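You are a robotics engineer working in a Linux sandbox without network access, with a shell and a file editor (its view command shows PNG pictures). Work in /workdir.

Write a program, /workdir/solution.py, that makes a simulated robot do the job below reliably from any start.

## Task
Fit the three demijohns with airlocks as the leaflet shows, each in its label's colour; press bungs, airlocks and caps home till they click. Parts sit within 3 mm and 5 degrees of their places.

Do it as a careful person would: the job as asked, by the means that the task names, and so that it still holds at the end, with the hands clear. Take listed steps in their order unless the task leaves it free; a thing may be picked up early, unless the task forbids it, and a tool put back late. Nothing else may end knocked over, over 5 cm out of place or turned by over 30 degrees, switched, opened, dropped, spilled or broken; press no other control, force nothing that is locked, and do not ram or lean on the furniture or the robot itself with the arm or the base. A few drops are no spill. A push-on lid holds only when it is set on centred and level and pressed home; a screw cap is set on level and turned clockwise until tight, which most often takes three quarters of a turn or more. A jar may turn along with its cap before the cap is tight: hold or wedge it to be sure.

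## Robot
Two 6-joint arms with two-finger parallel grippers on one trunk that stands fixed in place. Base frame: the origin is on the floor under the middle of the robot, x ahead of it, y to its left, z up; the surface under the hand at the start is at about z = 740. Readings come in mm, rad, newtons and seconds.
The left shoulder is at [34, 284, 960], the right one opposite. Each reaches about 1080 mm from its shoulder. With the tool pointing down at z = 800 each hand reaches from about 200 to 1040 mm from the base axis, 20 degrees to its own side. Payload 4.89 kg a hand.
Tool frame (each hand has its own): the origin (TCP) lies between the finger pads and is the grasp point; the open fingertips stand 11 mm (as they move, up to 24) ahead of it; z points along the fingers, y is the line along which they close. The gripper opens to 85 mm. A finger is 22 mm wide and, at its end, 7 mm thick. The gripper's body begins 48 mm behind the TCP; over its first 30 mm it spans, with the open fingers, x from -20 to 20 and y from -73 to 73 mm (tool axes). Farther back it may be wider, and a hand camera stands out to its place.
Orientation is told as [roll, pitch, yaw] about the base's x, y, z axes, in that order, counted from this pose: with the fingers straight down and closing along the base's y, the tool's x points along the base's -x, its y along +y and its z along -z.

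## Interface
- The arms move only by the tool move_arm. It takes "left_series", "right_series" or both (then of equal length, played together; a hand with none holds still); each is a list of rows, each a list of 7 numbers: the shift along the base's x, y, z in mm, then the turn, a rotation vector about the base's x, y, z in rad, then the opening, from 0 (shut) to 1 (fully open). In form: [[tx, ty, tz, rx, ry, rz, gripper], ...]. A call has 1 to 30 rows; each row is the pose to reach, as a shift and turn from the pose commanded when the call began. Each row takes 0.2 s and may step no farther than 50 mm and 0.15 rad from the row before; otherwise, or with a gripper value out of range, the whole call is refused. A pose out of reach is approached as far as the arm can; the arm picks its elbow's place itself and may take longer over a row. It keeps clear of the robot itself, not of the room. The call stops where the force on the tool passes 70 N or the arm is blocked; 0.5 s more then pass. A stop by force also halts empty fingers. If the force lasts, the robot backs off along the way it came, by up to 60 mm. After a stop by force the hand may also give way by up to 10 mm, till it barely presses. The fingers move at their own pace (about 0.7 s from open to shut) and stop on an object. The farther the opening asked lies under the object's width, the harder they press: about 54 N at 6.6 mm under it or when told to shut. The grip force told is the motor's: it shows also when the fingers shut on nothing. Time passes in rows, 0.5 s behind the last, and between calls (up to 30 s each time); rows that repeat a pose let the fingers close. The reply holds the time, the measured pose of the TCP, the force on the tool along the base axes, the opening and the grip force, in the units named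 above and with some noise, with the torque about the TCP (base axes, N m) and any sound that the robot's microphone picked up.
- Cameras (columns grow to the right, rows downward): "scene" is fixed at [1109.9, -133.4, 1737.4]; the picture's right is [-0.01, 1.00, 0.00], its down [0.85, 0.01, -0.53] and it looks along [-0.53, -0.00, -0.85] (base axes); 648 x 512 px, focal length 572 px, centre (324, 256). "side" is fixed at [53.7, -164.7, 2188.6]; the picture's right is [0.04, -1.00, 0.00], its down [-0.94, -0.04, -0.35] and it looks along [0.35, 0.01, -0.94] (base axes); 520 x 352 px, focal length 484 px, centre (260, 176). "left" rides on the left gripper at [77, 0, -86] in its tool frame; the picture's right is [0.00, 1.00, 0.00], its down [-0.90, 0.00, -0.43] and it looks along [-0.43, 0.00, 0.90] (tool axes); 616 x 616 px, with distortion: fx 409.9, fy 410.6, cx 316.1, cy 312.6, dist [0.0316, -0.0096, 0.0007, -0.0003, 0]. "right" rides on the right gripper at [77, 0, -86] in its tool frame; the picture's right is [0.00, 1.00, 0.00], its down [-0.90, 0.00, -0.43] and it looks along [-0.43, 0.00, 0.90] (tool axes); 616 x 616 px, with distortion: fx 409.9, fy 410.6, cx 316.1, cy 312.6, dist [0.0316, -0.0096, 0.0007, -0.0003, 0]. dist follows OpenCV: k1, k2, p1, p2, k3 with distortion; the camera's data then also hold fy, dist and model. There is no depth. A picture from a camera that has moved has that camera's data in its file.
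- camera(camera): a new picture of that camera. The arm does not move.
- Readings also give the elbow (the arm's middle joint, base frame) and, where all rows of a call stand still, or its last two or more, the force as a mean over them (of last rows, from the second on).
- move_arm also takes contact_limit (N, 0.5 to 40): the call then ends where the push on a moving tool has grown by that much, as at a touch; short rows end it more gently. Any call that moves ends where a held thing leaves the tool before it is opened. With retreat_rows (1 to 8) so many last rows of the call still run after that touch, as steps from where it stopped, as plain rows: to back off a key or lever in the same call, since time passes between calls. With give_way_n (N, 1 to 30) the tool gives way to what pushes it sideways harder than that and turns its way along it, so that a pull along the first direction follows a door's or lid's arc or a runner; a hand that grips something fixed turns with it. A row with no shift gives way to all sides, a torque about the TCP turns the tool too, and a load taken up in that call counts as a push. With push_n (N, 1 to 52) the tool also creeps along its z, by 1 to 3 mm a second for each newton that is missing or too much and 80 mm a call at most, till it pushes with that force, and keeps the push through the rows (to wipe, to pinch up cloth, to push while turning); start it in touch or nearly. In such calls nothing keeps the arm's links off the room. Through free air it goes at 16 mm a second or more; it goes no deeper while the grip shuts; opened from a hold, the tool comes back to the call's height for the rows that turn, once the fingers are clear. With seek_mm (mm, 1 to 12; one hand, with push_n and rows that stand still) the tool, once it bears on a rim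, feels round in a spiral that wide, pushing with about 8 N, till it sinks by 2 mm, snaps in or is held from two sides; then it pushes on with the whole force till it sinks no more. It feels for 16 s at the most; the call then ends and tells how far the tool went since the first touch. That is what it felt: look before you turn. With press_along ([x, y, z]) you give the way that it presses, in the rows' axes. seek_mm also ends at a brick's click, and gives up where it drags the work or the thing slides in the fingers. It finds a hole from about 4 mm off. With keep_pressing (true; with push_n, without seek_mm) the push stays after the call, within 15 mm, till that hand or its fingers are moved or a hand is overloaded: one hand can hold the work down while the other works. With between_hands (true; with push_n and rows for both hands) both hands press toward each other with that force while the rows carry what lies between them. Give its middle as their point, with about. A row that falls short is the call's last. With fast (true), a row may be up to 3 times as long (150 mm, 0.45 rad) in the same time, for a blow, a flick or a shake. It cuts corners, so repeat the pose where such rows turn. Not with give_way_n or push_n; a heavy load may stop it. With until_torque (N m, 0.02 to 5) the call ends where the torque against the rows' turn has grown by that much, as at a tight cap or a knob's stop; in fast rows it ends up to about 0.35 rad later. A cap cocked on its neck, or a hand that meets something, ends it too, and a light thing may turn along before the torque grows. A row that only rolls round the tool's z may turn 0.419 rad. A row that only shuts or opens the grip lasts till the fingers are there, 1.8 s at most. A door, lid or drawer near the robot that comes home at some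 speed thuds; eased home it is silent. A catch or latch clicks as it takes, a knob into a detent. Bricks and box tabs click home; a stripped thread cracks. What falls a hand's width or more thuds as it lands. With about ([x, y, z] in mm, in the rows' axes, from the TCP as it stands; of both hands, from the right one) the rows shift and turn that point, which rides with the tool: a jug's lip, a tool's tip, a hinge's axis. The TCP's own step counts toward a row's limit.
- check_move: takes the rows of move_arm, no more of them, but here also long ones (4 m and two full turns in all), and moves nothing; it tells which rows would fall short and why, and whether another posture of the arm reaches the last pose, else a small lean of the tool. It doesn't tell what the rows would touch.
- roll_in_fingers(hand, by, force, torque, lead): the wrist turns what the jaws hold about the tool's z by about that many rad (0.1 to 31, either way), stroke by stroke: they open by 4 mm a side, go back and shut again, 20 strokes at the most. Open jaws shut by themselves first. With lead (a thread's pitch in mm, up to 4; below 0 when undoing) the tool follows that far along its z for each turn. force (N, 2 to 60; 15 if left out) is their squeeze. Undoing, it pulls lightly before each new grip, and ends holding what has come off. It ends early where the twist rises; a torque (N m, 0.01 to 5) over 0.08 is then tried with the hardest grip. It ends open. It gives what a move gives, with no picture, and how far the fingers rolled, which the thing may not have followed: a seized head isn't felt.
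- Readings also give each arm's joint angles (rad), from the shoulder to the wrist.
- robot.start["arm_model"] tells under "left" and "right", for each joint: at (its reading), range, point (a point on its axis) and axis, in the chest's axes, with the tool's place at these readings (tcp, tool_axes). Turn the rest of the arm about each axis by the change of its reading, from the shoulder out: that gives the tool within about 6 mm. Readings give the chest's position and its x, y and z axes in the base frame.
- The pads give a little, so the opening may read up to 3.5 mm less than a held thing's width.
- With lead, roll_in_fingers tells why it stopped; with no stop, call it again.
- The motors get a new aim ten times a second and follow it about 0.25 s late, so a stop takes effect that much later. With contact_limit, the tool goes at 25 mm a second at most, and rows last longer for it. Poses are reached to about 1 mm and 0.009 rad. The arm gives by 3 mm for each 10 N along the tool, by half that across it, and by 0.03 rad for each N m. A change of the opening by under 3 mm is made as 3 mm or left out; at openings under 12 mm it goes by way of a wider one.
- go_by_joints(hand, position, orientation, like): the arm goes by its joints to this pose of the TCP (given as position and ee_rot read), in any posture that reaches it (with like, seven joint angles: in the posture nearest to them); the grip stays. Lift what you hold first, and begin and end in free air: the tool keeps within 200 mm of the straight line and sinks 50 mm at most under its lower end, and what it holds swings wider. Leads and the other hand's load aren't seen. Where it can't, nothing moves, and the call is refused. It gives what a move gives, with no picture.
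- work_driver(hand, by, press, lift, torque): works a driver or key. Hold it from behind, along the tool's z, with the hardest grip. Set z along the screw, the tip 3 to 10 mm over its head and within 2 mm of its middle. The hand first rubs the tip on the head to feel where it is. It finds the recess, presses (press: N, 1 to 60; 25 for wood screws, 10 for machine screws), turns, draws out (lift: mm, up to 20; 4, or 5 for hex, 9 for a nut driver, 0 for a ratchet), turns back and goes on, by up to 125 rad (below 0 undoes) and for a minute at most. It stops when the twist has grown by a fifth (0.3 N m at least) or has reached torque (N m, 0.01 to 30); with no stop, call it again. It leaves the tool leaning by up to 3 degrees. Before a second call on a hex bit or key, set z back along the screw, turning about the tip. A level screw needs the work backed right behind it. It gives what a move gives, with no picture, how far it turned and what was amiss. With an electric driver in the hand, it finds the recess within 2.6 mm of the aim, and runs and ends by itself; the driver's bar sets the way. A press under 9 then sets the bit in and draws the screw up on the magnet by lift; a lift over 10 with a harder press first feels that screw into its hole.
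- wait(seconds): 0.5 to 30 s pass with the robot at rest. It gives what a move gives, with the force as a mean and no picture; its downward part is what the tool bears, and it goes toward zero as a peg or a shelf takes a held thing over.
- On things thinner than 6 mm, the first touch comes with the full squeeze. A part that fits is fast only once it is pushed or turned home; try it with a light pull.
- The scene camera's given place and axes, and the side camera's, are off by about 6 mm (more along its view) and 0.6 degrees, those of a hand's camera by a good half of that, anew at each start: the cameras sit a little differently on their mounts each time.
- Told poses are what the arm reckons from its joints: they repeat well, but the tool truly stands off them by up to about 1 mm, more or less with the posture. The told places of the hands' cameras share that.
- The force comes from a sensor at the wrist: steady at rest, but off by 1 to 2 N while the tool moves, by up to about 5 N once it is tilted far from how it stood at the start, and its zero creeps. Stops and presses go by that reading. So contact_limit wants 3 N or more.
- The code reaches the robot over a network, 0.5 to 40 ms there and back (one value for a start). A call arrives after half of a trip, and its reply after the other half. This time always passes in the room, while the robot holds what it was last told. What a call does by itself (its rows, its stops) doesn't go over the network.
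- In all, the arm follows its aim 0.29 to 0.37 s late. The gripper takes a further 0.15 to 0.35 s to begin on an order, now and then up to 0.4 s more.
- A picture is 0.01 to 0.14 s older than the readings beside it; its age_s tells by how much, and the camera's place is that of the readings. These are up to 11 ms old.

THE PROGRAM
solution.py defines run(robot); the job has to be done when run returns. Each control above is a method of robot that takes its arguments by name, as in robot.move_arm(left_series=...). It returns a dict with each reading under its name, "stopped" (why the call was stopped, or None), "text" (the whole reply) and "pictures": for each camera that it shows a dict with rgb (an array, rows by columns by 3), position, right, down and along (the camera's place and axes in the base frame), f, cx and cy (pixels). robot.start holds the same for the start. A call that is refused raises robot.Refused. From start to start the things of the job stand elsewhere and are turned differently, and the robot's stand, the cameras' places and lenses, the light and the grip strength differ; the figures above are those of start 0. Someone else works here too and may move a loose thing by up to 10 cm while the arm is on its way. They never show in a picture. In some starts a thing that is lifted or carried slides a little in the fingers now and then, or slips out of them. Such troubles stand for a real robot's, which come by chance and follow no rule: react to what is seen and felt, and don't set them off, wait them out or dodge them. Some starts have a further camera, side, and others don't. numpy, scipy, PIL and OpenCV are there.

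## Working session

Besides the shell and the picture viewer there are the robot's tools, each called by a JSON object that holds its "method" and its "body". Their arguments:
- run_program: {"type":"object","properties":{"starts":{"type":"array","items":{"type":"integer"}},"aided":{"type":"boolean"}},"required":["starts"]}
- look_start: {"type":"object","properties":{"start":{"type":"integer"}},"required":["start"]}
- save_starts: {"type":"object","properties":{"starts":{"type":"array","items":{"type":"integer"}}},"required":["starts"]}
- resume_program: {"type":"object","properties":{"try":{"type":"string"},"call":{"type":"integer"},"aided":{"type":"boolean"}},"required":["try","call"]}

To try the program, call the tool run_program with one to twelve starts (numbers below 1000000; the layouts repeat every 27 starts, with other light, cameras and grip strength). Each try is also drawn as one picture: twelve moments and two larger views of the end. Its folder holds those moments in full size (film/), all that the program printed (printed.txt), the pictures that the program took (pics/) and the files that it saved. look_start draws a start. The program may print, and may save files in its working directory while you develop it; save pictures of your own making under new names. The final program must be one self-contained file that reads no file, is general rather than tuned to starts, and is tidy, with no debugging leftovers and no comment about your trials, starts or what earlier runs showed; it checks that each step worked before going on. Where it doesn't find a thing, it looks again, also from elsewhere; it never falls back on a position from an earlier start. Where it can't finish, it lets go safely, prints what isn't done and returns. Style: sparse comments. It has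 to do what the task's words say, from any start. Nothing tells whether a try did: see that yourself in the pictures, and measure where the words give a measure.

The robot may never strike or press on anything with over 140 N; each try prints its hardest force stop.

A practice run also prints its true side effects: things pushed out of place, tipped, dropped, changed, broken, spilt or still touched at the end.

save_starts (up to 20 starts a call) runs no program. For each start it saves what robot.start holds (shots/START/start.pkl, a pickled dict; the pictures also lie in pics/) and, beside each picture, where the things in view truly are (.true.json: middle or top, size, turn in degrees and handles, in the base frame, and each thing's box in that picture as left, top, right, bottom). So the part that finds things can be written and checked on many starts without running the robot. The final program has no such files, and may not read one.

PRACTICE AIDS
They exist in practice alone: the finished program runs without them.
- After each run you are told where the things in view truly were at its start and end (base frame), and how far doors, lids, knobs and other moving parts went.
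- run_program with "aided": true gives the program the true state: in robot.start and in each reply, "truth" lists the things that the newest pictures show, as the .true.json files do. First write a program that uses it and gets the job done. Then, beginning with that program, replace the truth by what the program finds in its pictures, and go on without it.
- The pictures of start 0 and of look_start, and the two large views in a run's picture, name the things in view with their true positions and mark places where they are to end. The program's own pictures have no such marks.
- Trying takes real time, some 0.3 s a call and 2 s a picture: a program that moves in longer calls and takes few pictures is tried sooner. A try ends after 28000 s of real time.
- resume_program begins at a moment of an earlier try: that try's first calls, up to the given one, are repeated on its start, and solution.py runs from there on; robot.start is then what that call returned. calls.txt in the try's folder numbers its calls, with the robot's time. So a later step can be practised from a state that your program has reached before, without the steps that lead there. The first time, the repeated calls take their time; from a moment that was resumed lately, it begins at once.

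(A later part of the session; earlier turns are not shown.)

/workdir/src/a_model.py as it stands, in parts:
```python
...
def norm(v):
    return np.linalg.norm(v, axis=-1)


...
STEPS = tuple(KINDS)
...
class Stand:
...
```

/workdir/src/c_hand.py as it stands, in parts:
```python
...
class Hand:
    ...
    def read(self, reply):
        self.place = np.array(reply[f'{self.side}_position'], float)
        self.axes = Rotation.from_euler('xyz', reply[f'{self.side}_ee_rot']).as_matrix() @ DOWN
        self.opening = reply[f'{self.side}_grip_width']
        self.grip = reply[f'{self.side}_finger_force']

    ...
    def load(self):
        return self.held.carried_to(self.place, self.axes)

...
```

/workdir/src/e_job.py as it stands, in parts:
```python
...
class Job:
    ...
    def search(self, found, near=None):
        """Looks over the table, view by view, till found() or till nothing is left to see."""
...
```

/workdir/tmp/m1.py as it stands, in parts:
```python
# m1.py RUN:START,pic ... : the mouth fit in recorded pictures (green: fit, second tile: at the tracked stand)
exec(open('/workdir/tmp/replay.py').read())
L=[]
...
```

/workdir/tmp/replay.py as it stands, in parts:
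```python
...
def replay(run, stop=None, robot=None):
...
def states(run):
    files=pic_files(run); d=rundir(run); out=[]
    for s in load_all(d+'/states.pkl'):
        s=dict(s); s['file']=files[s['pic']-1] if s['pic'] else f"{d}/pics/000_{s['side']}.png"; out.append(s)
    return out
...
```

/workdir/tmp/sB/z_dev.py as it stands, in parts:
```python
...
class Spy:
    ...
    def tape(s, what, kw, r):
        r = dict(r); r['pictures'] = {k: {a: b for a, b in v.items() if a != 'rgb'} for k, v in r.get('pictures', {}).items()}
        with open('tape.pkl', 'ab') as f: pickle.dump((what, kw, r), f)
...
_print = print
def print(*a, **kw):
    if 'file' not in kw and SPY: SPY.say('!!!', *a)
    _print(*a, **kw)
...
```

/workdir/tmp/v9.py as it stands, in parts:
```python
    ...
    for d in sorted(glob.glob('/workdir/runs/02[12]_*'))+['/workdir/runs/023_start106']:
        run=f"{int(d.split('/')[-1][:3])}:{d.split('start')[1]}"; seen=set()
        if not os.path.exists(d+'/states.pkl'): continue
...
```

View /workdir/tmp/a.jpg

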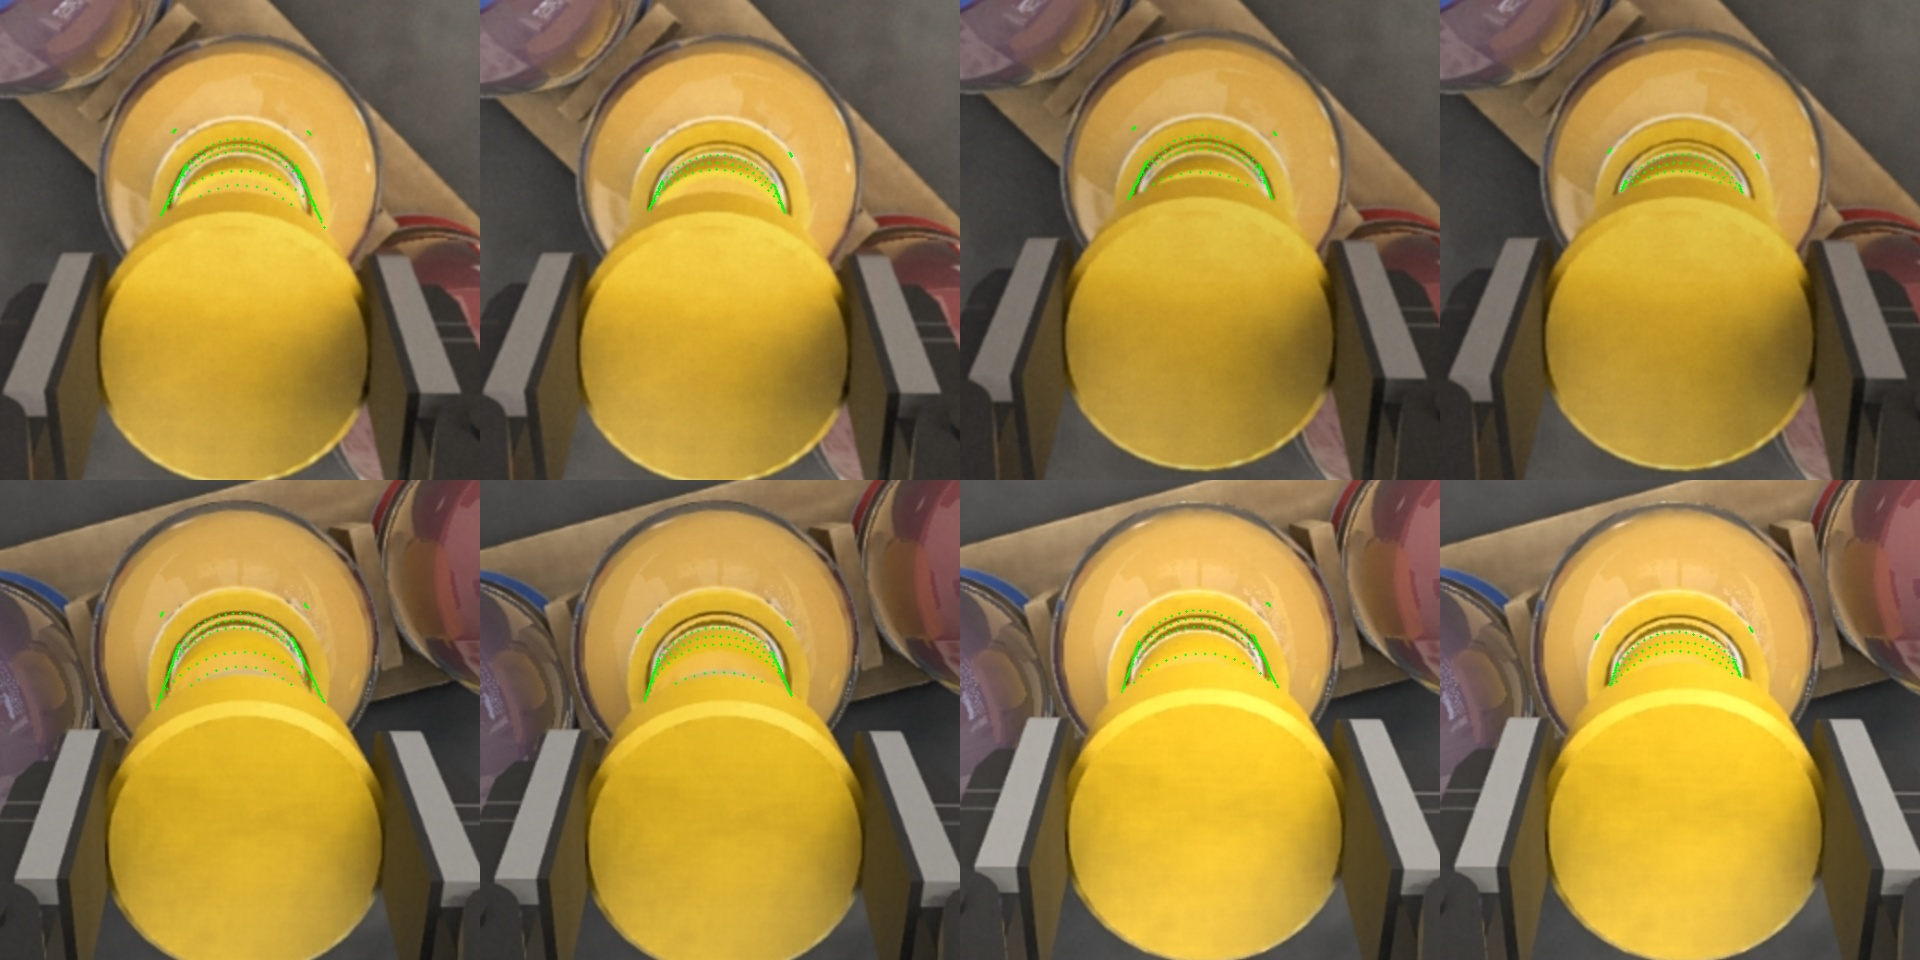

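```bash
cd /workdir; export OMP_NUM_THREADS=1; cat > tmp/m2.py <<'E'
exec(open('/workdir/tmp/replay.py').read())
S=[]
for d in sorted(glob.glob('/workdir/runs/02[0-4]_*')):
    run=f"{int(d.split('/')[-1][:3])}:{d.split('start')[1]}"
    if not os.path.exists(d+'/states.pkl'): continue
    for s in states(run):
        if s['tag']=='mouth':
            c=s['stand']['centre']; true=np.array([round((c[0]-20)/50)*50+20,round((c[1]-10)/50)*50+10,740.])
            if norm(true-c)<8: S.append((run,s,true))
pickle.dump(S,open('/workdir/tmp/mouthset.pkl','wb'))
for kind in STEPS:
    R=[(run,s,t) for run,s,t in S if s['held']['kind']==kind]
    jar=lambda d,col:Stand(**d).jar(col)
    def err(s,t,key): col=s['thing']['focus']; st=Stand(**s[key]); return norm((st.jar(col)-replace(st,centre=t,yaw=0).jar(col))[:2])
    e=np.array([err(s,t,'thing') for _,s,t in R]); p=np.array([err(s,t,'stand') for _,s,t in R])
    _print(kind,len(R),'fit',np.percentile(e,[50,90,99,100]).round(1),'prior',np.percentile(p,[50,90,99,100]).round(1),[f"{r[0]},{r[1]['pic']}:{x:.1f}" for r,x in zip(R,e) if x>2.4][:14])
E
python tmp/m2.py; python - <<'E'
import pickle,glob,numpy as np,re
from collections import Counter
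W=[]
for f in sorted(glob.glob('/workdir/runs/0[12]*_start*/tape.pkl')):
    T=[]
    with open(f,'rb') as h:
        while True:
            try: T.append(pickle.load(h))
            except EOFError: break
    for i,(w,k,r) in enumerate(T):
        if w!='move': continue
        s='right' if 'right_series' in k else 'left'; rows=k[s+'_series']
        m=re.search(r'passed its limit at (\d+)',r['text'])
        if m and 'push_n' not in k: print('STOP',f.split('/')[-2],i,m.group(1),len(rows),np.round(rows[-1][:3]),round(rows[-1][6]*85),r[s+'_grip_width'],r[s+'_finger_force'])
        if len(rows)==1 and abs(rows[0][6]*85-30)<.1 and i+2<len(T) and r[s+'_position'][2]<800 and abs(r[s+'_ee_rot'][0])<1:
            nx=[t[2] for t in T[i+1:i+3] if t[0]=='move']
            W.append((f.split('/')[-2],i,r[s+'_grip_width'],r[s+'_finger_force'],r[s+'_position'][2],nx[0][s+'_grip_width'] if nx else 0,nx[0][s+'_finger_force'] if nx else 0))
print(len(W),Counter(round(w[2]) for w in W))
for w in W:
    if w[2]<36 or w[6]<4: print(w)
E
```

```text
collar 184 fit [0.9 1.4 2.2 2.4] prior [0.9 1.3 1.8 2.2] []
bung 139 fit [0.9 1.6 2.2 2.7] prior [0.8 1.4 2.4 2.8] ['21:14,48:2.7']
airlock 159 fit [1.8 3.3 4.3 5.2] prior [ 1.8  6.4  9.2 11.8] ['20:10,59:2.9', '20:10,63:2.9', '20:12,79:3.3', '20:12,86:2.7', '20:12,90:3.7', '20:12,91:3.6', '20:5,78:2.5', '20:7,69:2.4', '21:13,63:4.3', '21:13,64:4.0', '21:23,78:2.7', '21:23,79:2.6', '21:23,91:3.1', '21:23,92:3.1']
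float 120 fit [0.8 1.5 2.6 3.3] prior [0.8 1.3 2.5 3. ] ['21:14,86:3.3', '23:100,140:2.6', '24:100,94:2.6']
cap 107 fit [0.8 2.6 5.1 6. ] prior [0.7 1.3 2.1 2.1] ['21:22,117:4.2', '21:22,118:4.9', '23:102,85:4.1', '23:103,140:2.9', '23:103,141:3.3', '23:103,145:3.1', '23:103,146:3.4', '24:103,98:4.5', '24:103,99:5.1', '24:115,82:4.1', '24:115,83:6.0']
STOP 024_start100 191 110 3 [ 0.  0. 35.] 30 34.3 0.1
405 Counter({38: 143, 34: 115, 33: 67, 37: 63, 35: 11, 36: 4, 32: 2})
('014_start16', 110, 34.0, 21.5, 778.1, 34.0, 22.5)
('014_start16', 141, 33.5, 21.4, 778.0, 33.5, 21.3)
('014_start16', 171, 34.0, 21.7, 777.5, 34.0, 22.0)
('014_start19', 120, 33.5, 19.9, 767.5, 33.5, 19.7)
('014_start19', 138, 33.5, 19.8, 779.0, 33.5, 19.4)
('014_start19', 166, 33.5, 20.6, 778.2, 33.5, 19.9)
('014_start19', 195, 34.0, 23.1, 777.9, 34.0, 23.4)
('014_start3', 124, 33.8, 20.2, 778.4, 33.8, 20.8)
('014_start3', 150, 33.8, 20.6, 778.9, 33.8, 20.4)
('014_start3', 178, 33.8, 20.5, 777.5, 33.8, 20.8)
('014_start8', 149, 33.9, 20.7, 777.9, 33.9, 20.4)
('014_start8', 179, 33.9, 16.7, 778.4, 33.9, 17.2)
('014_start8', 210, 34.6, 21.3, 780.1, 34.6, 20.7)
('015_start1', 155, 34.4, 17.1, 777.4, 34.4, 17.1)
('015_start1', 183, 33.6, 17.9, 780.8, 33.6, 17.7)
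('015_start1', 212, 34.4, 18.6, 778.1, 34.4, 19.0)
('015_start12', 125, 33.8, 23.9, 781.1, 33.8, 24.0)
('015_start12', 154, 33.4, 23.8, 778.9, 33.4, 23.2)
('015_start12', 189, 33.4, 23.5, 778.3, 33.4, 23.1)
('015_start12', 216, 37.6, 55.9, 779.1, 36.1, 1.8)
('015_start2', 125, 33.2, 20.9, 778.4, 33.2, 21.1)
('015_start2', 153, 33.5, 22.0, 778.4, 33.2, 21.8)
('015_start2', 182, 32.8, 20.9, 778.1, 32.8, 21.4)
('015_start3', 132, 33.8, 20.9, 778.0, 33.8, 20.8)
('015_start3', 160, 33.8, 20.2, 778.2, 33.8, 20.6)
('015_start3', 189, 33.8, 19.8, 778.6, 33.8, 20.6)
('015_start4', 150, 33.7, 21.6, 778.4, 33.7, 22.0)
('015_start4', 177, 33.2, 18.9, 780.4, 33.2, 19.0)
('015_start4', 203, 33.7, 19.1, 777.7, 33.7, 18.8)
('015_start8', 146, 33.9, 20.8, 778.0, 33.9, 20.2)
('015_start8', 174, 33.9, 17.5, 778.5, 33.9, 16.9)
('015_start8', 205, 34.6, 20.7, 780.6, 34.6, 19.8)
('020_start10', 133, 33.1, 27.2, 778.5, 33.1, 27.1)
('020_start10', 163, 33.6, 25.6, 778.4, 33.1, 24.0)
('020_start10', 194, 33.1, 22.0, 778.7, 33.1, 22.3)
('020_start11', 125, 33.1, 24.2, 778.5, 33.1, 24.1)
('020_start11', 154, 33.5, 24.4, 780.4, 33.5, 24.8)
('020_start11', 183, 33.5, 24.3, 778.1, 33.5, 24.3)
('020_start12', 142, 33.1, 22.2, 781.3, 33.1, 22.2)
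('020_start12', 173, 33.4, 25.7, 779.2, 33.4, 25.7)
('020_start12', 203, 33.4, 23.2, 778.1, 33.4, 23.5)
('020_start2', 124, 33.2, 21.0, 778.1, 33.2, 21.3)
('020_start2', 153, 33.5, 20.7, 778.4, 33.5, 21.5)
('020_start2', 183, 33.2, 19.2, 778.7, 33.2, 18.8)
('020_start2', 273, 37.6, 49.4, 768.1, 52.4, 0.1)
('020_start5', 171, 33.1, 22.2, 778.4, 33.1, 21.9)
('020_start5', 184, 33.4, 22.9, 778.5, 33.4, 23.3)
('020_start5', 203, 33.8, 23.4, 778.7, 33.8, 23.9)
('020_start5', 235, 33.1, 22.4, 780.5, 33.1, 22.0)
('020_start5', 265, 33.1, 22.1, 777.7, 33.1, 22.9)
('020_start5', 316, 37.6, 51.3, 768.4, 52.4, 0.1)
('020_start6', 131, 33.2, 22.0, 778.3, 33.2, 22.7)
('020_start7', 162, 33.2, 20.7, 778.0, 33.2, 21.1)
('020_start7', 192, 32.5, 19.8, 780.9, 32.5, 20.4)
('020_start7', 220, 33.2, 22.7, 778.3, 33.2, 22.4)
('020_start9', 124, 33.6, 20.7, 778.4, 33.6, 21.2)
('020_start9', 153, 33.9, 21.1, 778.5, 33.9, 21.2)
('020_start9', 165, 33.3, 20.5, 778.9, 33.3, 20.3)
('020_start9', 194, 33.9, 19.7, 778.6, 33.9, 19.6)
('021_start13', 94, 34.4, 18.1, 767.7, 34.4, 17.6)
('021_start13', 149, 34.8, 21.7, 778.6, 34.8, 21.1)
('021_start13', 178, 34.8, 21.1, 778.0, 34.8, 20.7)
('021_start13', 209, 34.4, 19.8, 778.9, 34.4, 19.9)
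('021_start14', 132, 33.7, 21.6, 781.5, 33.7, 20.6)
('021_start14', 164, 32.6, 20.1, 778.1, 32.6, 20.0)
('021_start14', 192, 33.7, 20.6, 777.7, 33.7, 20.5)
('021_start14', 290, 36.7, 44.4, 768.9, 52.4, 0.0)
('021_start15', 143, 33.2, 16.3, 778.2, 33.2, 16.4)
('021_start15', 172, 33.2, 16.6, 778.1, 33.2, 16.4)
('021_start15', 202, 33.6, 16.6, 778.4, 33.6, 16.1)
('021_start15', 287, 37.4, 45.1, 768.5, 52.5, 0.0)
('021_start17', 107, 34.9, 19.9, 777.9, 34.9, 19.7)
('021_start17', 137, 34.4, 19.6, 778.2, 34.4, 19.4)
('021_start17', 147, 33.6, 18.0, 778.7, 33.6, 18.3)
('021_start17', 176, 34.0, 17.9, 778.3, 34.0, 18.0)
('021_start17', 262, 37.9, 40.8, 772.5, 52.4, 0.0)
('021_start18', 109, 33.5, 17.5, 777.9, 33.5, 17.7)
('021_start18', 139, 33.2, 15.3, 779.0, 33.2, 14.9)
('021_start18', 168, 33.5, 18.0, 778.2, 33.5, 17.5)
('021_start20', 160, 33.7, 14.9, 778.4, 34.7, 21.4)
('021_start20', 189, 34.4, 16.5, 778.3, 34.4, 16.2)
('021_start20', 219, 34.0, 16.9, 780.3, 34.0, 17.4)
('021_start20', 250, 38.0, 27.8, 768.4, 29.5, 0.1)
('021_start21', 112, 33.6, 17.4, 778.2, 33.6, 17.7)
('021_start21', 141, 33.6, 21.3, 778.1, 33.6, 21.7)
('021_start21', 171, 33.6, 22.4, 778.0, 33.6, 21.6)
('021_start21', 242, 36.8, 42.9, 774.2, 52.8, 0.0)
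('021_start22', 132, 33.6, 19.1, 778.4, 33.6, 18.6)
('021_start22', 148, 34.4, 18.5, 769.4, 34.4, 18.2)
('021_start22', 167, 34.0, 23.0, 778.5, 34.0, 22.6)
('021_start22', 198, 34.4, 23.2, 778.3, 34.4, 23.0)
('021_start22', 226, 34.0, 19.6, 778.2, 34.0, 19.6)
('021_start23', 117, 34.1, 19.4, 779.3, 34.1, 18.9)
('021_start23', 142, 34.5, 20.8, 775.9, 34.5, 21.2)
('021_start23', 159, 33.5, 17.1, 778.5, 33.5, 16.9)
('021_start23', 188, 34.1, 18.2, 781.4, 33.5, 17.3)
('021_start23', 218, 34.1, 19.8, 778.7, 52.0, 0.0)
('021_start23', 229, 33.5, 16.5, 771.8, 33.5, 17.0)
('021_start23', 248, 33.1, 17.4, 767.7, 33.1, 17.5)
('021_start23', 266, 34.5, 20.3, 778.9, 34.5, 19.8)
('021_start24', 111, 34.0, 16.9, 778.2, 34.0, 17.8)
('021_start24', 142, 34.4, 20.5, 780.2, 34.4, 20.6)
('021_start24', 176, 34.9, 18.4, 777.8, 34.4, 18.3)
('022_start1', 187, 34.4, 19.3, 778.4, 34.4, 18.6)
('022_start1', 216, 33.6, 16.7, 779.6, 33.6, 16.8)
('022_start1', 245, 33.6, 16.3, 778.6, 33.6, 16.2)
('022_start13', 151, 34.8, 20.4, 777.7, 34.8, 20.6)
('022_start13', 182, 34.4, 19.8, 779.1, 34.4, 20.4)
('022_start13', 212, 34.8, 20.3, 778.2, 34.4, 20.5)
('022_start14', 135, 33.7, 22.2, 780.8, 33.7, 21.7)
('022_start14', 166, 32.6, 18.9, 778.2, 32.6, 18.9)
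('022_start14', 194, 33.7, 20.6, 777.9, 33.7, 20.2)
('022_start14', 279, 36.7, 43.7, 767.7, 52.4, 0.0)
('022_start15', 116, 32.9, 16.1, 778.8, 32.9, 16.1)
('022_start15', 147, 33.2, 16.5, 778.6, 33.2, 16.1)
('022_start15', 176, 33.2, 16.1, 778.6, 33.2, 15.8)
('022_start15', 304, 37.4, 44.9, 768.0, 52.5, 0.1)
('022_start18', 111, 33.5, 17.8, 777.4, 33.5, 17.7)
('022_start18', 140, 33.2, 15.2, 777.9, 33.2, 14.8)
('022_start18', 170, 33.5, 18.0, 778.8, 33.5, 17.5)
('022_start20', 128, 33.7, 15.3, 778.1, 33.7, 15.1)
('022_start20', 157, 34.4, 16.6, 779.2, 34.4, 16.3)
('022_start20', 188, 34.0, 16.4, 778.2, 34.0, 15.7)
('022_start21', 104, 33.2, 18.5, 779.1, 33.2, 18.0)
('022_start21', 134, 33.6, 21.5, 778.3, 33.6, 21.1)
('022_start21', 163, 33.6, 21.7, 778.4, 33.6, 21.9)
('022_start21', 236, 36.8, 43.2, 774.8, 51.7, 0.1)
('022_start25', 115, 34.0, 25.9, 780.5, 34.0, 25.7)
('022_start25', 147, 34.0, 26.0, 777.9, 34.0, 25.9)
('022_start25', 176, 33.2, 24.0, 777.9, 52.5, 0.1)
('022_start25', 185, 33.2, 23.7, 779.1, 33.2, 23.8)
('022_start26', 111, 32.8, 21.2, 777.9, 32.8, 20.9)
('022_start26', 139, 32.4, 21.3, 777.7, 32.4, 21.1)
('022_start26', 170, 32.8, 20.4, 778.0, 32.8, 20.6)
('022_start3', 115, 33.8, 20.2, 778.2, 33.8, 20.2)
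('022_start3', 143, 33.4, 20.0, 779.0, 33.4, 20.3)
('022_start3', 173, 33.1, 18.9, 778.2, 52.4, 0.0)
('022_start3', 181, 33.1, 19.2, 777.7, 33.1, 19.5)
('022_start3', 231, 37.6, 44.9, 771.8, 52.4, 0.0)
('023_start100', 105, 33.7, 19.4, 767.8, 33.7, 19.7)
('023_start100', 123, 33.7, 22.6, 778.2, 33.7, 22.2)
('023_start100', 153, 32.8, 21.3, 777.7, 32.8, 21.3)
('023_start100', 182, 33.7, 22.8, 777.2, 33.7, 22.2)
('023_start101', 118, 33.6, 17.6, 778.2, 33.6, 17.7)
('023_start101', 148, 33.6, 21.0, 778.7, 33.6, 21.8)
('023_start101', 179, 33.6, 21.0, 778.5, 33.6, 21.6)
('023_start102', 100, 34.4, 17.2, 778.4, 34.4, 17.2)
('023_start102', 130, 34.7, 18.4, 778.3, 34.7, 18.3)
('023_start102', 160, 34.7, 19.0, 778.7, 34.7, 19.1)
('023_start103', 331, 32.8, 21.0, 778.9, 32.8, 19.8)
('023_start103', 360, 33.6, 23.9, 778.5, 33.6, 23.3)
('023_start103', 388, 33.2, 21.1, 778.6, 33.2, 21.1)
('023_start104', 108, 33.6, 18.7, 778.3, 33.6, 17.7)
('023_start104', 136, 33.2, 17.4, 780.4, 33.2, 17.2)
('023_start104', 168, 33.6, 19.1, 778.5, 33.6, 18.2)
('023_start105', 105, 33.2, 21.6, 778.7, 33.2, 21.5)
('023_start105', 133, 33.6, 23.4, 780.7, 33.6, 23.4)
('023_start105', 165, 34.0, 20.4, 778.8, 34.0, 20.9)
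('023_start106', 118, 33.5, 25.6, 780.5, 33.5, 25.5)
('023_start106', 140, 33.1, 21.5, 777.8, 33.1, 21.4)
('023_start106', 169, 33.5, 25.8, 778.3, 33.5, 26.4)
('023_start107', 103, 32.9, 18.1, 777.8, 32.9, 19.2)
('023_start107', 131, 32.9, 18.6, 779.0, 32.5, 18.4)
('023_start107', 161, 32.9, 19.0, 778.1, 32.9, 18.6)
('023_start108', 148, 34.1, 21.6, 778.4, 34.1, 21.6)
('023_start108', 178, 34.1, 24.9, 778.4, 34.1, 23.4)
('023_start108', 206, 33.7, 20.8, 778.0, 33.7, 21.0)
('023_start109', 127, 33.2, 23.4, 778.9, 33.2, 23.0)
('023_start109', 156, 32.8, 22.5, 780.4, 32.8, 22.5)
('023_start109', 183, 32.8, 23.2, 778.5, 32.8, 23.2)
('024_start100', 111, 33.2, 20.4, 767.8, 33.2, 20.6)
('024_start100', 129, 33.7, 22.7, 778.2, 33.7, 22.6)
('024_start100', 159, 32.8, 22.1, 778.7, 33.2, 21.8)
('024_start100', 190, 33.7, 22.6, 777.7, 34.3, 0.1)
('024_start100', 200, 32.8, 20.9, 770.0, 32.8, 21.7)
('024_start100', 218, 33.2, 19.3, 778.3, 29.9, 0.1)
('024_start100', 229, 32.8, 20.5, 769.6, 32.8, 19.6)
('024_start100', 246, 32.8, 21.6, 778.5, 32.8, 21.0)
('024_start103', 129, 33.2, 19.5, 778.5, 33.2, 19.6)
('024_start103', 160, 33.6, 24.3, 778.8, 33.6, 23.4)
('024_start103', 192, 33.2, 21.1, 777.8, 32.8, 22.7)
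('024_start106', 101, 33.5, 26.4, 781.4, 33.5, 24.8)
('024_start106', 134, 33.5, 25.5, 778.6, 33.5, 26.2)
('024_start106', 165, 33.1, 21.8, 778.7, 33.1, 21.6)
('024_start110', 112, 33.5, 22.4, 778.4, 33.5, 21.9)
('024_start110', 144, 34.0, 21.2, 778.2, 34.0, 20.9)
('024_start110', 174, 33.5, 21.5, 778.7, 33.5, 21.7)
('024_start111', 122, 34.4, 23.3, 779.0, 34.4, 23.0)
('024_start111', 153, 34.0, 23.3, 777.7, 34.0, 23.1)
('024_start111', 183, 33.2, 21.7, 777.6, 33.2, 21.9)
('024_start112', 125, 33.2, 21.2, 778.5, 33.2, 20.6)
('024_start112', 154, 32.8, 21.8, 780.5, 32.8, 21.5)
('024_start112', 185, 33.7, 22.8, 778.1, 33.7, 22.4)
('024_start113', 109, 32.8, 22.1, 777.9, 32.8, 21.3)
('024_start113', 141, 33.3, 20.5, 780.8, 33.3, 20.5)
('024_start113', 173, 33.3, 22.3, 778.7, 33.3, 21.7)
('024_start114', 126, 34.4, 21.2, 778.1, 34.4, 21.3)
('024_start114', 156, 34.4, 18.3, 778.5, 34.4, 18.4)
('024_start114', 185, 33.9, 20.3, 778.8, 33.9, 20.3)
('024_start115', 98, 33.6, 20.6, 777.5, 33.6, 20.4)
('024_start115', 128, 33.3, 19.2, 778.4, 33.3, 18.7)
('024_start115', 157, 33.6, 21.0, 778.0, 33.6, 22.1)
('024_start116', 143, 34.4, 17.9, 778.2, 34.4, 17.8)
('024_start116', 173, 34.0, 17.1, 777.4, 34.0, 16.4)
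('024_start116', 203, 34.9, 19.2, 780.8, 36.3, 0.9)
('024_start116', 214, 34.4, 17.5, 771.2, 34.9, 23.3)
('024_start116', 232, 34.4, 17.5, 777.9, 34.4, 17.9)
```

```bash
cd /workdir && wc -l src/*.py && cat src/a_model.py
```

```text
   462 src/a_model.py
   471 src/b_vision.py
   102 src/c_hand.py
   491 src/d_scene.py
   630 src/e_job.py
   108 src/z_dev.py
  2264 total
"""Fits three demijohns with collar, bung, airlock, bell float and dust cap.

Lengths are in mm, angles in rad and places in the base frame, unless said otherwise.
"""
import itertools
import re
from collections import Counter
from contextlib import suppress
from copy import copy
from dataclasses import dataclass, replace
from functools import cached_property, lru_cache
from typing import NamedTuple

import cv2
import numpy as np
from scipy import ndimage
from scipy.optimize import least_squares
from scipy.sparse.csgraph import dijkstra
from scipy.spatial.transform import Rotation

X, Y, Z = np.eye(3)
DOWN = np.diag([-1.0, 1.0, -1.0])
TABLE = 740.0
WIDEST, PRESSING = 85.0, 24.0    # openings of the gripper
STEEP = -0.62                    # the tool's z points down at least this much when it takes a part
SURE = 0.8                       # the score from which a sighting counts as certain
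COLOURS = ('red', 'yellow', 'blue')


class Setback(Exception):
    """A step did not work out and has to be tried afresh."""


class Astray(Setback):
    """The stand seems not to be where it was."""


class Blocked(Setback):
    """There is no free grasp of a part."""


class Awkward(Setback):
    """The part lies in the fingers so that it can't be fitted."""


MISHAPS = (Setback, ValueError, IndexError, cv2.error)    # the last three come of degenerate views


# ---------------------------------------------------------------- geometry

def norm(v):
    return np.linalg.norm(v, axis=-1)


def unit(v):
    return v / np.maximum(norm(v), 1e-9)[..., None]


def turn(vector):
    return Rotation.from_rotvec(vector).as_matrix()


def heading(angle):
    return np.array([np.cos(angle), np.sin(angle), 0.0])


def bearing(v):
    return np.arctan2(v[1], v[0])


def crosswise(axis):
    a = unit(np.cross(axis, X if abs(axis[0]) < 0.7 else Y))
    return a, np.cross(axis, a)


def angle_between(a, b):
    return np.arccos(np.clip(a @ b, -1, 1))


def turn_between(a, b):
    """Rotation vectors that take the axes a to the axes b."""
    return Rotation.from_matrix(b @ np.swapaxes(a, -1, -2)).as_rotvec()


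def table_grid(xs, ys):
    return np.stack([*np.meshgrid(xs, ys, indexing='ij'), np.full((len(xs), len(ys)), TABLE)], -1)


def slab(start, ray, low, high):
    ray = np.where(abs(ray) < 1e-9, 1e-9, ray)
    a, b = (low - start) / ray, (high - start) / ray
    return np.minimum(a, b), np.maximum(a, b)


def circle(centre, axis, radius, step=2.0):
    """Points and tangents."""
    angle = np.linspace(0, 2 * np.pi, max(12, int(2 * np.pi * radius / step)), endpoint=False)
    a, b = crosswise(axis)
    radial = np.outer(np.cos(angle), a) + np.outer(np.sin(angle), b)
    return centre + radius * radial, np.cross(axis, radial)


def line(a, b, step=2.0):
    """Points and tangents."""
    count = max(1, int(norm(b - a) / step))
    return (a + np.outer((np.arange(count) + 0.5) / count, b - a), np.tile(unit(b - a), (count, 1)))


def joined(curves):
    return tuple(np.concatenate(column) for column in zip(*curves))


class Tube(NamedTuple):
    foot: np.ndarray
    axis: np.ndarray
    length: float
    outer: float
    inner: float = 0.0

    def ends(self, radius):
        ring = circle(self.foot, self.axis, radius, radius / 4)[0]
        return ring, ring + self.length * self.axis

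    def corners(self):
        return np.concatenate(self.ends(self.outer))

    def distance(self, points):
        d = points - self.foot
        along = d @ self.axis
        radial = norm(d - along[..., None] * self.axis) - self.outer
        axial = np.maximum(-along, along - self.length)
        return (np.hypot(np.maximum(radial, 0), np.maximum(axial, 0))
                + np.minimum(np.maximum(radial, axial), 0))

    def hides(self, points, eye, skin=0.3):
        start, ray = points - self.foot, eye - points
        height, rise = start @ self.axis, ray @ self.axis
        a, b = start - np.outer(height, self.axis), ray - np.outer(rise, self.axis)
        first, last = np.clip(slab(height, rise, skin, self.length - skin), 0, 1)
        nearest = np.clip(-(a * b).sum(-1) / ((b * b).sum(-1) + 1e-9), first, last)
        least, *ends = (norm(a + t[:, None] * b) for t in (nearest, first, last))
        return (first < last) & (least < self.outer - skin) & (np.maximum(*ends) > self.inner + skin)

    def flanks(self, eye):
        """The two straight lines of the outline."""
        flat = eye - self.foot - self.axis * ((eye - self.foot) @ self.axis)
        if norm(flat) < 1.2 * self.outer:
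            return []
        cos, u = self.outer / norm(flat), unit(flat)
        feet = [self.foot + self.outer * (cos * u + s * np.sqrt(1 - cos ** 2) * np.cross(self.axis, u))
                for s in (-1, 1)]
        return [line(foot, foot + self.length * self.axis) for foot in feet]


class Box(NamedTuple):
    centre: np.ndarray
    axes: np.ndarray
    half: np.ndarray

    def lattice(self, step):
        grids = [np.linspace(-h, h, int(np.ceil(2 * h / step)) + 1) for h in self.half]
        return self.centre + np.array(list(itertools.product(*grids))) @ self.axes.T

    def corners(self):
        return self.lattice(1e4)

    def distance(self, points):
        d = abs((points - self.centre) @ self.axes) - self.half
        return norm(np.maximum(d, 0)) + np.minimum(d.max(-1), 0)

    def hides(self, points, eye, skin=0.3):
        first, last = slab((points - self.centre) @ self.axes, (eye - points) @ self.axes,
                           skin - self.half, self.half - skin)
        return np.maximum(first.max(-1), 0) < np.minimum(last.min(-1), 1)


def hidden(points, eye, solids):
    result = np.zeros(len(points), bool)
    for solid in solids:
        result |= solid.hides(points, eye)
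    return result


# ---------------------------------------------------------------- the things of the job

class Kind(NamedTuple):
    tubes: tuple    # (outer radius, inner radius, from, to), counted from the foot
    rims: tuple     # (radius, height) of the edges that show
    radius: float
    length: float
    seat: float     # height of the foot over the table once fitted
    mouth: float    # height of the foot over the table where it begins to engage
    entered: float  # how far above its seat it may be pushed without feeling round first
    proud: float    # how far above its seat it may be let go
    depth: float    # how far below its top the fingers may reach while it is fitted
    squeeze: float  # how far under its width the fingers are told to close
    push: float     # N, while it is held; 0 for a part that does not click

    @property
    def travel(self):
        return self.mouth - self.seat

    @property
    def rim(self):
        """The height of the face that the fingertips press on."""
        return max(high for outer, _, _, high in self.tubes if outer > self.radius / 2)

    @property
    def poised(self):
        """How far above its seat it leaves the mouth in view."""
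        return max(self.travel + 6, 26)


KINDS = {
    'collar': Kind(((27, 21.5, 0, 12),), ((27, 0), (27, 12), (21.5, 0), (21.5, 12)),
                   27, 12, 152, 174, 0, 4, 10.5, 5, 0),
    'bung': Kind(((14, 6, 0, 14), (19, 6, 14, 28)), ((19, 13.5), (19, 28), (6.7, 28), (12.5, 0), (5.5, 0)),
                 19, 28, 160, 174, 11.5, 9, 13, 8, 20),
    'airlock': Kind(((5.2, 0, 0, 20), (19, 0, 20, 32), (19, 16, 32, 64), (5, 0, 32, 68)),
                    ((19, 20), (19, 32), (19, 64), (16, 64)), 19, 68, 168, 188, 14, 4, 36, 8, 50),
    'float': Kind(((11.2, 0, 0, 29.7), (10, 0, 29.7, 31)), ((11.2, 0), (11.2, 29.7), (10, 31)),
                  11, 31, 208, 236, 0, 9, 8, 4, 0),
    'cap': Kind(((23, 0, 0, 19), (21, 0, 19, 21)), ((23, 0), (23, 19), (21, 21)),
                23, 21, 225, 232, 9, 3.5, 17, 9, 45),
}
STEPS = tuple(KINDS)


@dataclass(frozen=True, eq=False)
class Part:
    kind: str
    colour: str
    centre: np.ndarray
    axis: np.ndarray    # from its foot to its top
    score: float = 1.0
    propped: bool = False    # whether it leans or lies on something other than the table

    def __str__(self):
        return f'{self.colour} {self.kind}'

    @property
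    def shape(self):
        return KINDS[self.kind]

    @property
    def lying(self):
        return bool(abs(self.axis[2]) < 0.7)

    @property
    def upset(self):
        """Airlocks are laid out on their sides, the other parts upright."""
        return not self.lying if self.kind == 'airlock' else bool(self.axis[2] < 0.7)

    @property
    def endwise(self):
        """In the tool frame: whether the fingers close on its two ends."""
        return bool(abs(self.axis[1]) > 0.9)

    @property
    def width(self):
        """In the tool frame: its size between the fingers."""
        return self.shape.length if self.endwise else 2 * self.shape.radius

    def at(self, height):
        return self.centre + (height - self.shape.length / 2) * self.axis

    def moved(self, shift, spin, pivot):
        R = turn(spin)
        return replace(self, centre=pivot + R @ (self.centre - pivot) + shift, axis=R @ self.axis)

    def seen_from(self, place, axes):
        return replace(self, centre=(self.centre - place) @ axes, axis=self.axis @ axes)

    def carried_to(self, place, axes):
        return replace(self, centre=place + axes @ self.centre, axis=axes @ self.axis)

    def solids(self):
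        return [Tube(self.at(low), self.axis, high - low, outer, inner)
                for outer, inner, low, high in self.shape.tubes]

    @property
    def altitude(self):
        """The height of its lowest point over the table."""
        return min(min(tube.foot[2], tube.foot[2] + tube.length * self.axis[2]) - tube.outer * norm(self.axis[:2])
                   for tube in self.solids()) - TABLE

    def resting_at(self, spot):
        return replace(self, centre=np.append(spot[:2], self.centre[2] - self.altitude))

    def overlaps(self, other):
        points = np.vstack([other.centre] + [tube.corners() for tube in other.solids()])
        return norm(other.centre - self.centre) < 20 or min(tube.distance(points).min() for tube in self.solids()) < -5

    def edges(self, eye):
        rims = [circle(self.at(height), self.axis, radius, min(2.0, radius / 8))
                for radius, height in self.shape.rims]
        return joined(rims + [f for tube in self.solids()[:3] for f in tube.flanks(eye)])


@dataclass(frozen=True, eq=False)
class Stand:
    centre: np.ndarray
    yaw: float          # the row of demijohns runs along the y of this heading
    colours: tuple
    fitted: frozenset = frozenset()    # (colour, kind)
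    focus: str = ''     # the one demijohn whose edges count

    SPACING = 120.0
    BOARD = np.array([60.0, 185.0, 5.0])
    BELLY = ((55, 10, 100), (53, 100, 110), (49, 110, 120), (44, 120, 129), (36, 129, 142))
    NECK = ((28, 0, 142, 152), (19, 15, 152, 174))

    @property
    def axes(self):
        return turn(Z * self.yaw)

    @property
    def top(self):
        return TABLE + max([174] + [KINDS[k].seat + KINDS[k].length for _, k in self.fitted])

    def jar(self, colour):
        return self.centre + self.axes[:, 1] * self.SPACING * (self.colours.index(colour) - 1)

    def seat(self, kind, colour):
        shape = KINDS[kind]
        return Part(kind, 'white' if kind == 'float' else colour,
                    self.jar(colour) + Z * (shape.seat + shape.length / 2), Z)

    def hull(self, margin=0.0):
        height = (self.top - TABLE) / 2
        return Box(self.centre + Z * height, self.axes, np.append(self.BOARD[:2] + margin, height))

    def with_parts(self, parts):
        return replace(self, fitted=self.fitted | set(parts))

    def without(self, kind, colour):
        return replace(self, fitted=self.fitted - {(colour, kind)})

    def moved(self, shift, spin, pivot):
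        return replace(self, centre=pivot + turn(spin) @ (self.centre - pivot) + shift,
                       yaw=self.yaw + spin[2])

    def neck(self, colour):
        return [Tube(self.jar(colour) + Z * low, Z, high - low, outer, inner)
                for outer, inner, low, high in self.NECK]

    def solids(self):
        solids = [Box(self.centre + Z * self.BOARD[2], self.axes, self.BOARD)]
        solids += [Box(self.centre + self.axes @ [0, y, 40], self.axes, np.array([35.0, 5, 30]))
                   for y in self.SPACING * (np.arange(4) - 1.5)]
        for colour in self.colours:
            solids += [Tube(self.jar(colour) + Z * low, Z, high - low, radius)
                       for radius, low, high in self.BELLY] + self.neck(colour)
        return solids + [s for colour, kind in self.fitted for s in self.seat(kind, colour).solids()]

    def edges(self, eye):
        corners = [self.centre + self.axes @ (self.BOARD * [x, y, 2])
                   for x, y in ((-1, -1), (1, -1), (1, 1), (-1, 1))]
        curves = [] if self.focus else [line(corners[i - 1], corners[i], 5.0) for i in range(4)]
        for colour in [self.focus] if self.focus else self.colours:
            rims = [(19, 174), (15, 174)] * ((colour, 'bung') not in self.fitted)
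            rims += [(28, 152)] * ((colour, 'collar') not in self.fitted)
            curves += [circle(self.jar(colour) + Z * height, Z, radius) for radius, height in rims]
            curves += [f for tube in self.neck(colour) for f in tube.flanks(eye)]
            curves += [self.seat(kind, colour).edges(eye) for kind in ('bung', 'airlock', 'cap')
                       if (colour, kind) in self.fitted]
        return joined(curves)


# ---------------------------------------------------------------- the robot's shape

def fingertip(opening):
    """How far the fingertips stand ahead of the TCP."""
    return np.sqrt(57.5 ** 2 - (opening / 2 - 5.7) ** 2) - 33.0


def gripper_boxes(opening):
    """In the tool frame: the two pads, the other links, and the camera with its fittings."""
    h, tip = opening / 2, fingertip(opening)
    knee, crank = (h + 25, tip - 50), (58 + 0.07 * opening, -63 - 0.29 * opening)
    bars = [((h + 3.5, tip), (h + 3.5, tip - 38), 3.5, 11), ((h + 9.5, tip - 6), (h + 9.5, tip - 44), 3.5, 10),
            ((h + 2, tip - 43), (h + 30, tip - 51), 7, 15), (knee, crank, 7, 12),
            ((h + 7, tip - 44), (13, -78), 7, 20), ((0, -60), (30, -60), 12, 20)]
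    boxes = []
    for (a, b, thick, wide), side in itertools.product(bars, (1, -1)):
        a, b = np.array([0, side * a[0], a[1]]), np.array([0, side * b[0], b[1]])
        along = unit(b - a)
        boxes.append(Box((a + b) / 2, np.stack([X, np.cross(along, X), along], 1),
                         np.array([wide, thick, norm(b - a) / 2])))
    return boxes + [Box(np.array([-44.0, 0, -104]), np.eye(3), np.array([13.0, 18, 22])),
                    Box(np.array([81.0, 0, -98]), turn(-Y * 0.44), np.array([14.0, 18, 13]))]


@lru_cache(maxsize=64)
def gripper_points(opening, step):
    """Points in the fingertips, and in the rest of the gripper."""
    clouds = [box.lattice(step) for box in gripper_boxes(opening)]
    return np.concatenate(clouds[:4]), np.concatenate(clouds[4:])


class Kinematics:
    """Closed-form model of one arm, elbow up.

    A posture is (heading, shoulder, elbow, wrist rise, wrist side tilt, tool roll).
    """

    def __init__(self, model, chest):
        point, axis = np.array(model['point']), np.array(model['axis'])
        lateral = axis[1]
        self.base = point[0] + chest
        self.upper = norm(np.cross(point[3] - point[1], lateral))
        self.fore = norm(np.cross(point[4] - point[3], lateral))
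        self.offset = (point[5] - point[0]) @ lateral
        self.upper_offset = (point[1] - point[0]) @ lateral
        self.wrist = abs((point[6] - point[5]) @ axis[5])
        self.tool = abs((np.array(model['tcp']) - point[5]) @ axis[6])
        self.limit = np.array(model['range'])[:, 1]

    def inverse(self, place, axes):
        """Postures for poses, and whether each is comfortably within reach."""
        z = axes[..., 2]
        d = place - self.tool * z - self.base
        flat = np.maximum(np.hypot(d[..., 0], d[..., 1]), abs(self.offset))
        head = np.arctan2(d[..., 1], d[..., 0]) - np.arcsin(self.offset / flat)
        u = np.stack([np.cos(head), np.sin(head), 0 * head], -1)
        n = np.cross(Z, u)
        a = unit(np.cross(z, n))
        rise = np.arctan2(a[..., 2], (a * u).sum(-1))
        side = np.arcsin(np.clip((z * n).sum(-1), -1, 1))
        roll = np.arctan2((axes[..., 1] * a).sum(-1), -(axes[..., 0] * a).sum(-1))
        e = d - self.wrist * a
        out, up = (e * u).sum(-1), e[..., 2]
        bend = (out ** 2 + up ** 2 - self.upper ** 2 - self.fore ** 2) / (2 * self.upper * self.fore)
        elbow = np.arccos(np.clip(bend, -1, 1))
        shoulder = np.arctan2(out, up) - np.arctan2(self.fore * np.sin(elbow),
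                                                    self.upper + self.fore * np.cos(elbow))
        ok = ((abs(head) < 1.6) & (shoulder > -0.7) & (shoulder < self.limit[1] - 0.1)
              & (elbow > 0.28) & (elbow < self.limit[3] - 0.25) & (flat > abs(self.offset) + 90)
              & (shoulder + elbow + rise < self.limit[4] - 0.2) & (rise > -1.0) & (rise < 1.85)
              & (abs(side) < 1.0) & (abs(roll) < self.limit[6] - 0.06))
        return np.stack([head, shoulder, elbow, rise, side, roll], -1), ok

    def forward(self, posture):
        """Tool place, tool axes, and the centres and radii of balls that fill the arm."""
        head, shoulder, elbow, rise, side, roll = (v[..., None] for v in np.moveaxis(posture, -1, 0))
        u = np.cos(head) * X + np.sin(head) * Y
        n = np.cross(Z, u)
        knee = self.base + self.upper * (np.sin(shoulder) * u + np.cos(shoulder) * Z)
        fore = np.sin(shoulder + elbow) * u + np.cos(shoulder + elbow) * Z
        wrist1 = knee + self.fore * fore
        a = np.cos(rise) * u + np.sin(rise) * Z
        wrist2 = wrist1 + self.offset * n
        wrist3 = wrist2 + self.wrist * a
        z = np.cos(side) * np.cross(n, a) + np.sin(side) * n
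        x = np.sin(roll) * np.cross(a, z) - np.cos(roll) * a
        upper, housing = self.upper_offset * n, 0.3 * self.offset * n
        links = [(self.base + upper, knee + upper, 58, 10), (knee + upper, knee, 60, 4), (knee, wrist1, 43, 12),
                 (wrist1 + 30 * fore - housing, wrist1 + 30 * fore + housing, 55, 2), (wrist1 - housing, wrist2, 44, 5),
                 (wrist2 - 12 * a, wrist3 + 8 * a, 44, 5), (wrist3 - 20 * z, wrist3 + 132 * z, 41, 8)]
        balls = np.concatenate([np.linspace(p, q, count, axis=-2) for p, q, _, count in links], -2)
        radii = np.concatenate([[radius] * count for _, _, radius, count in links])
        return wrist3 + self.tool * z, np.stack([x, np.cross(z, x), z], -1), balls, radii
```

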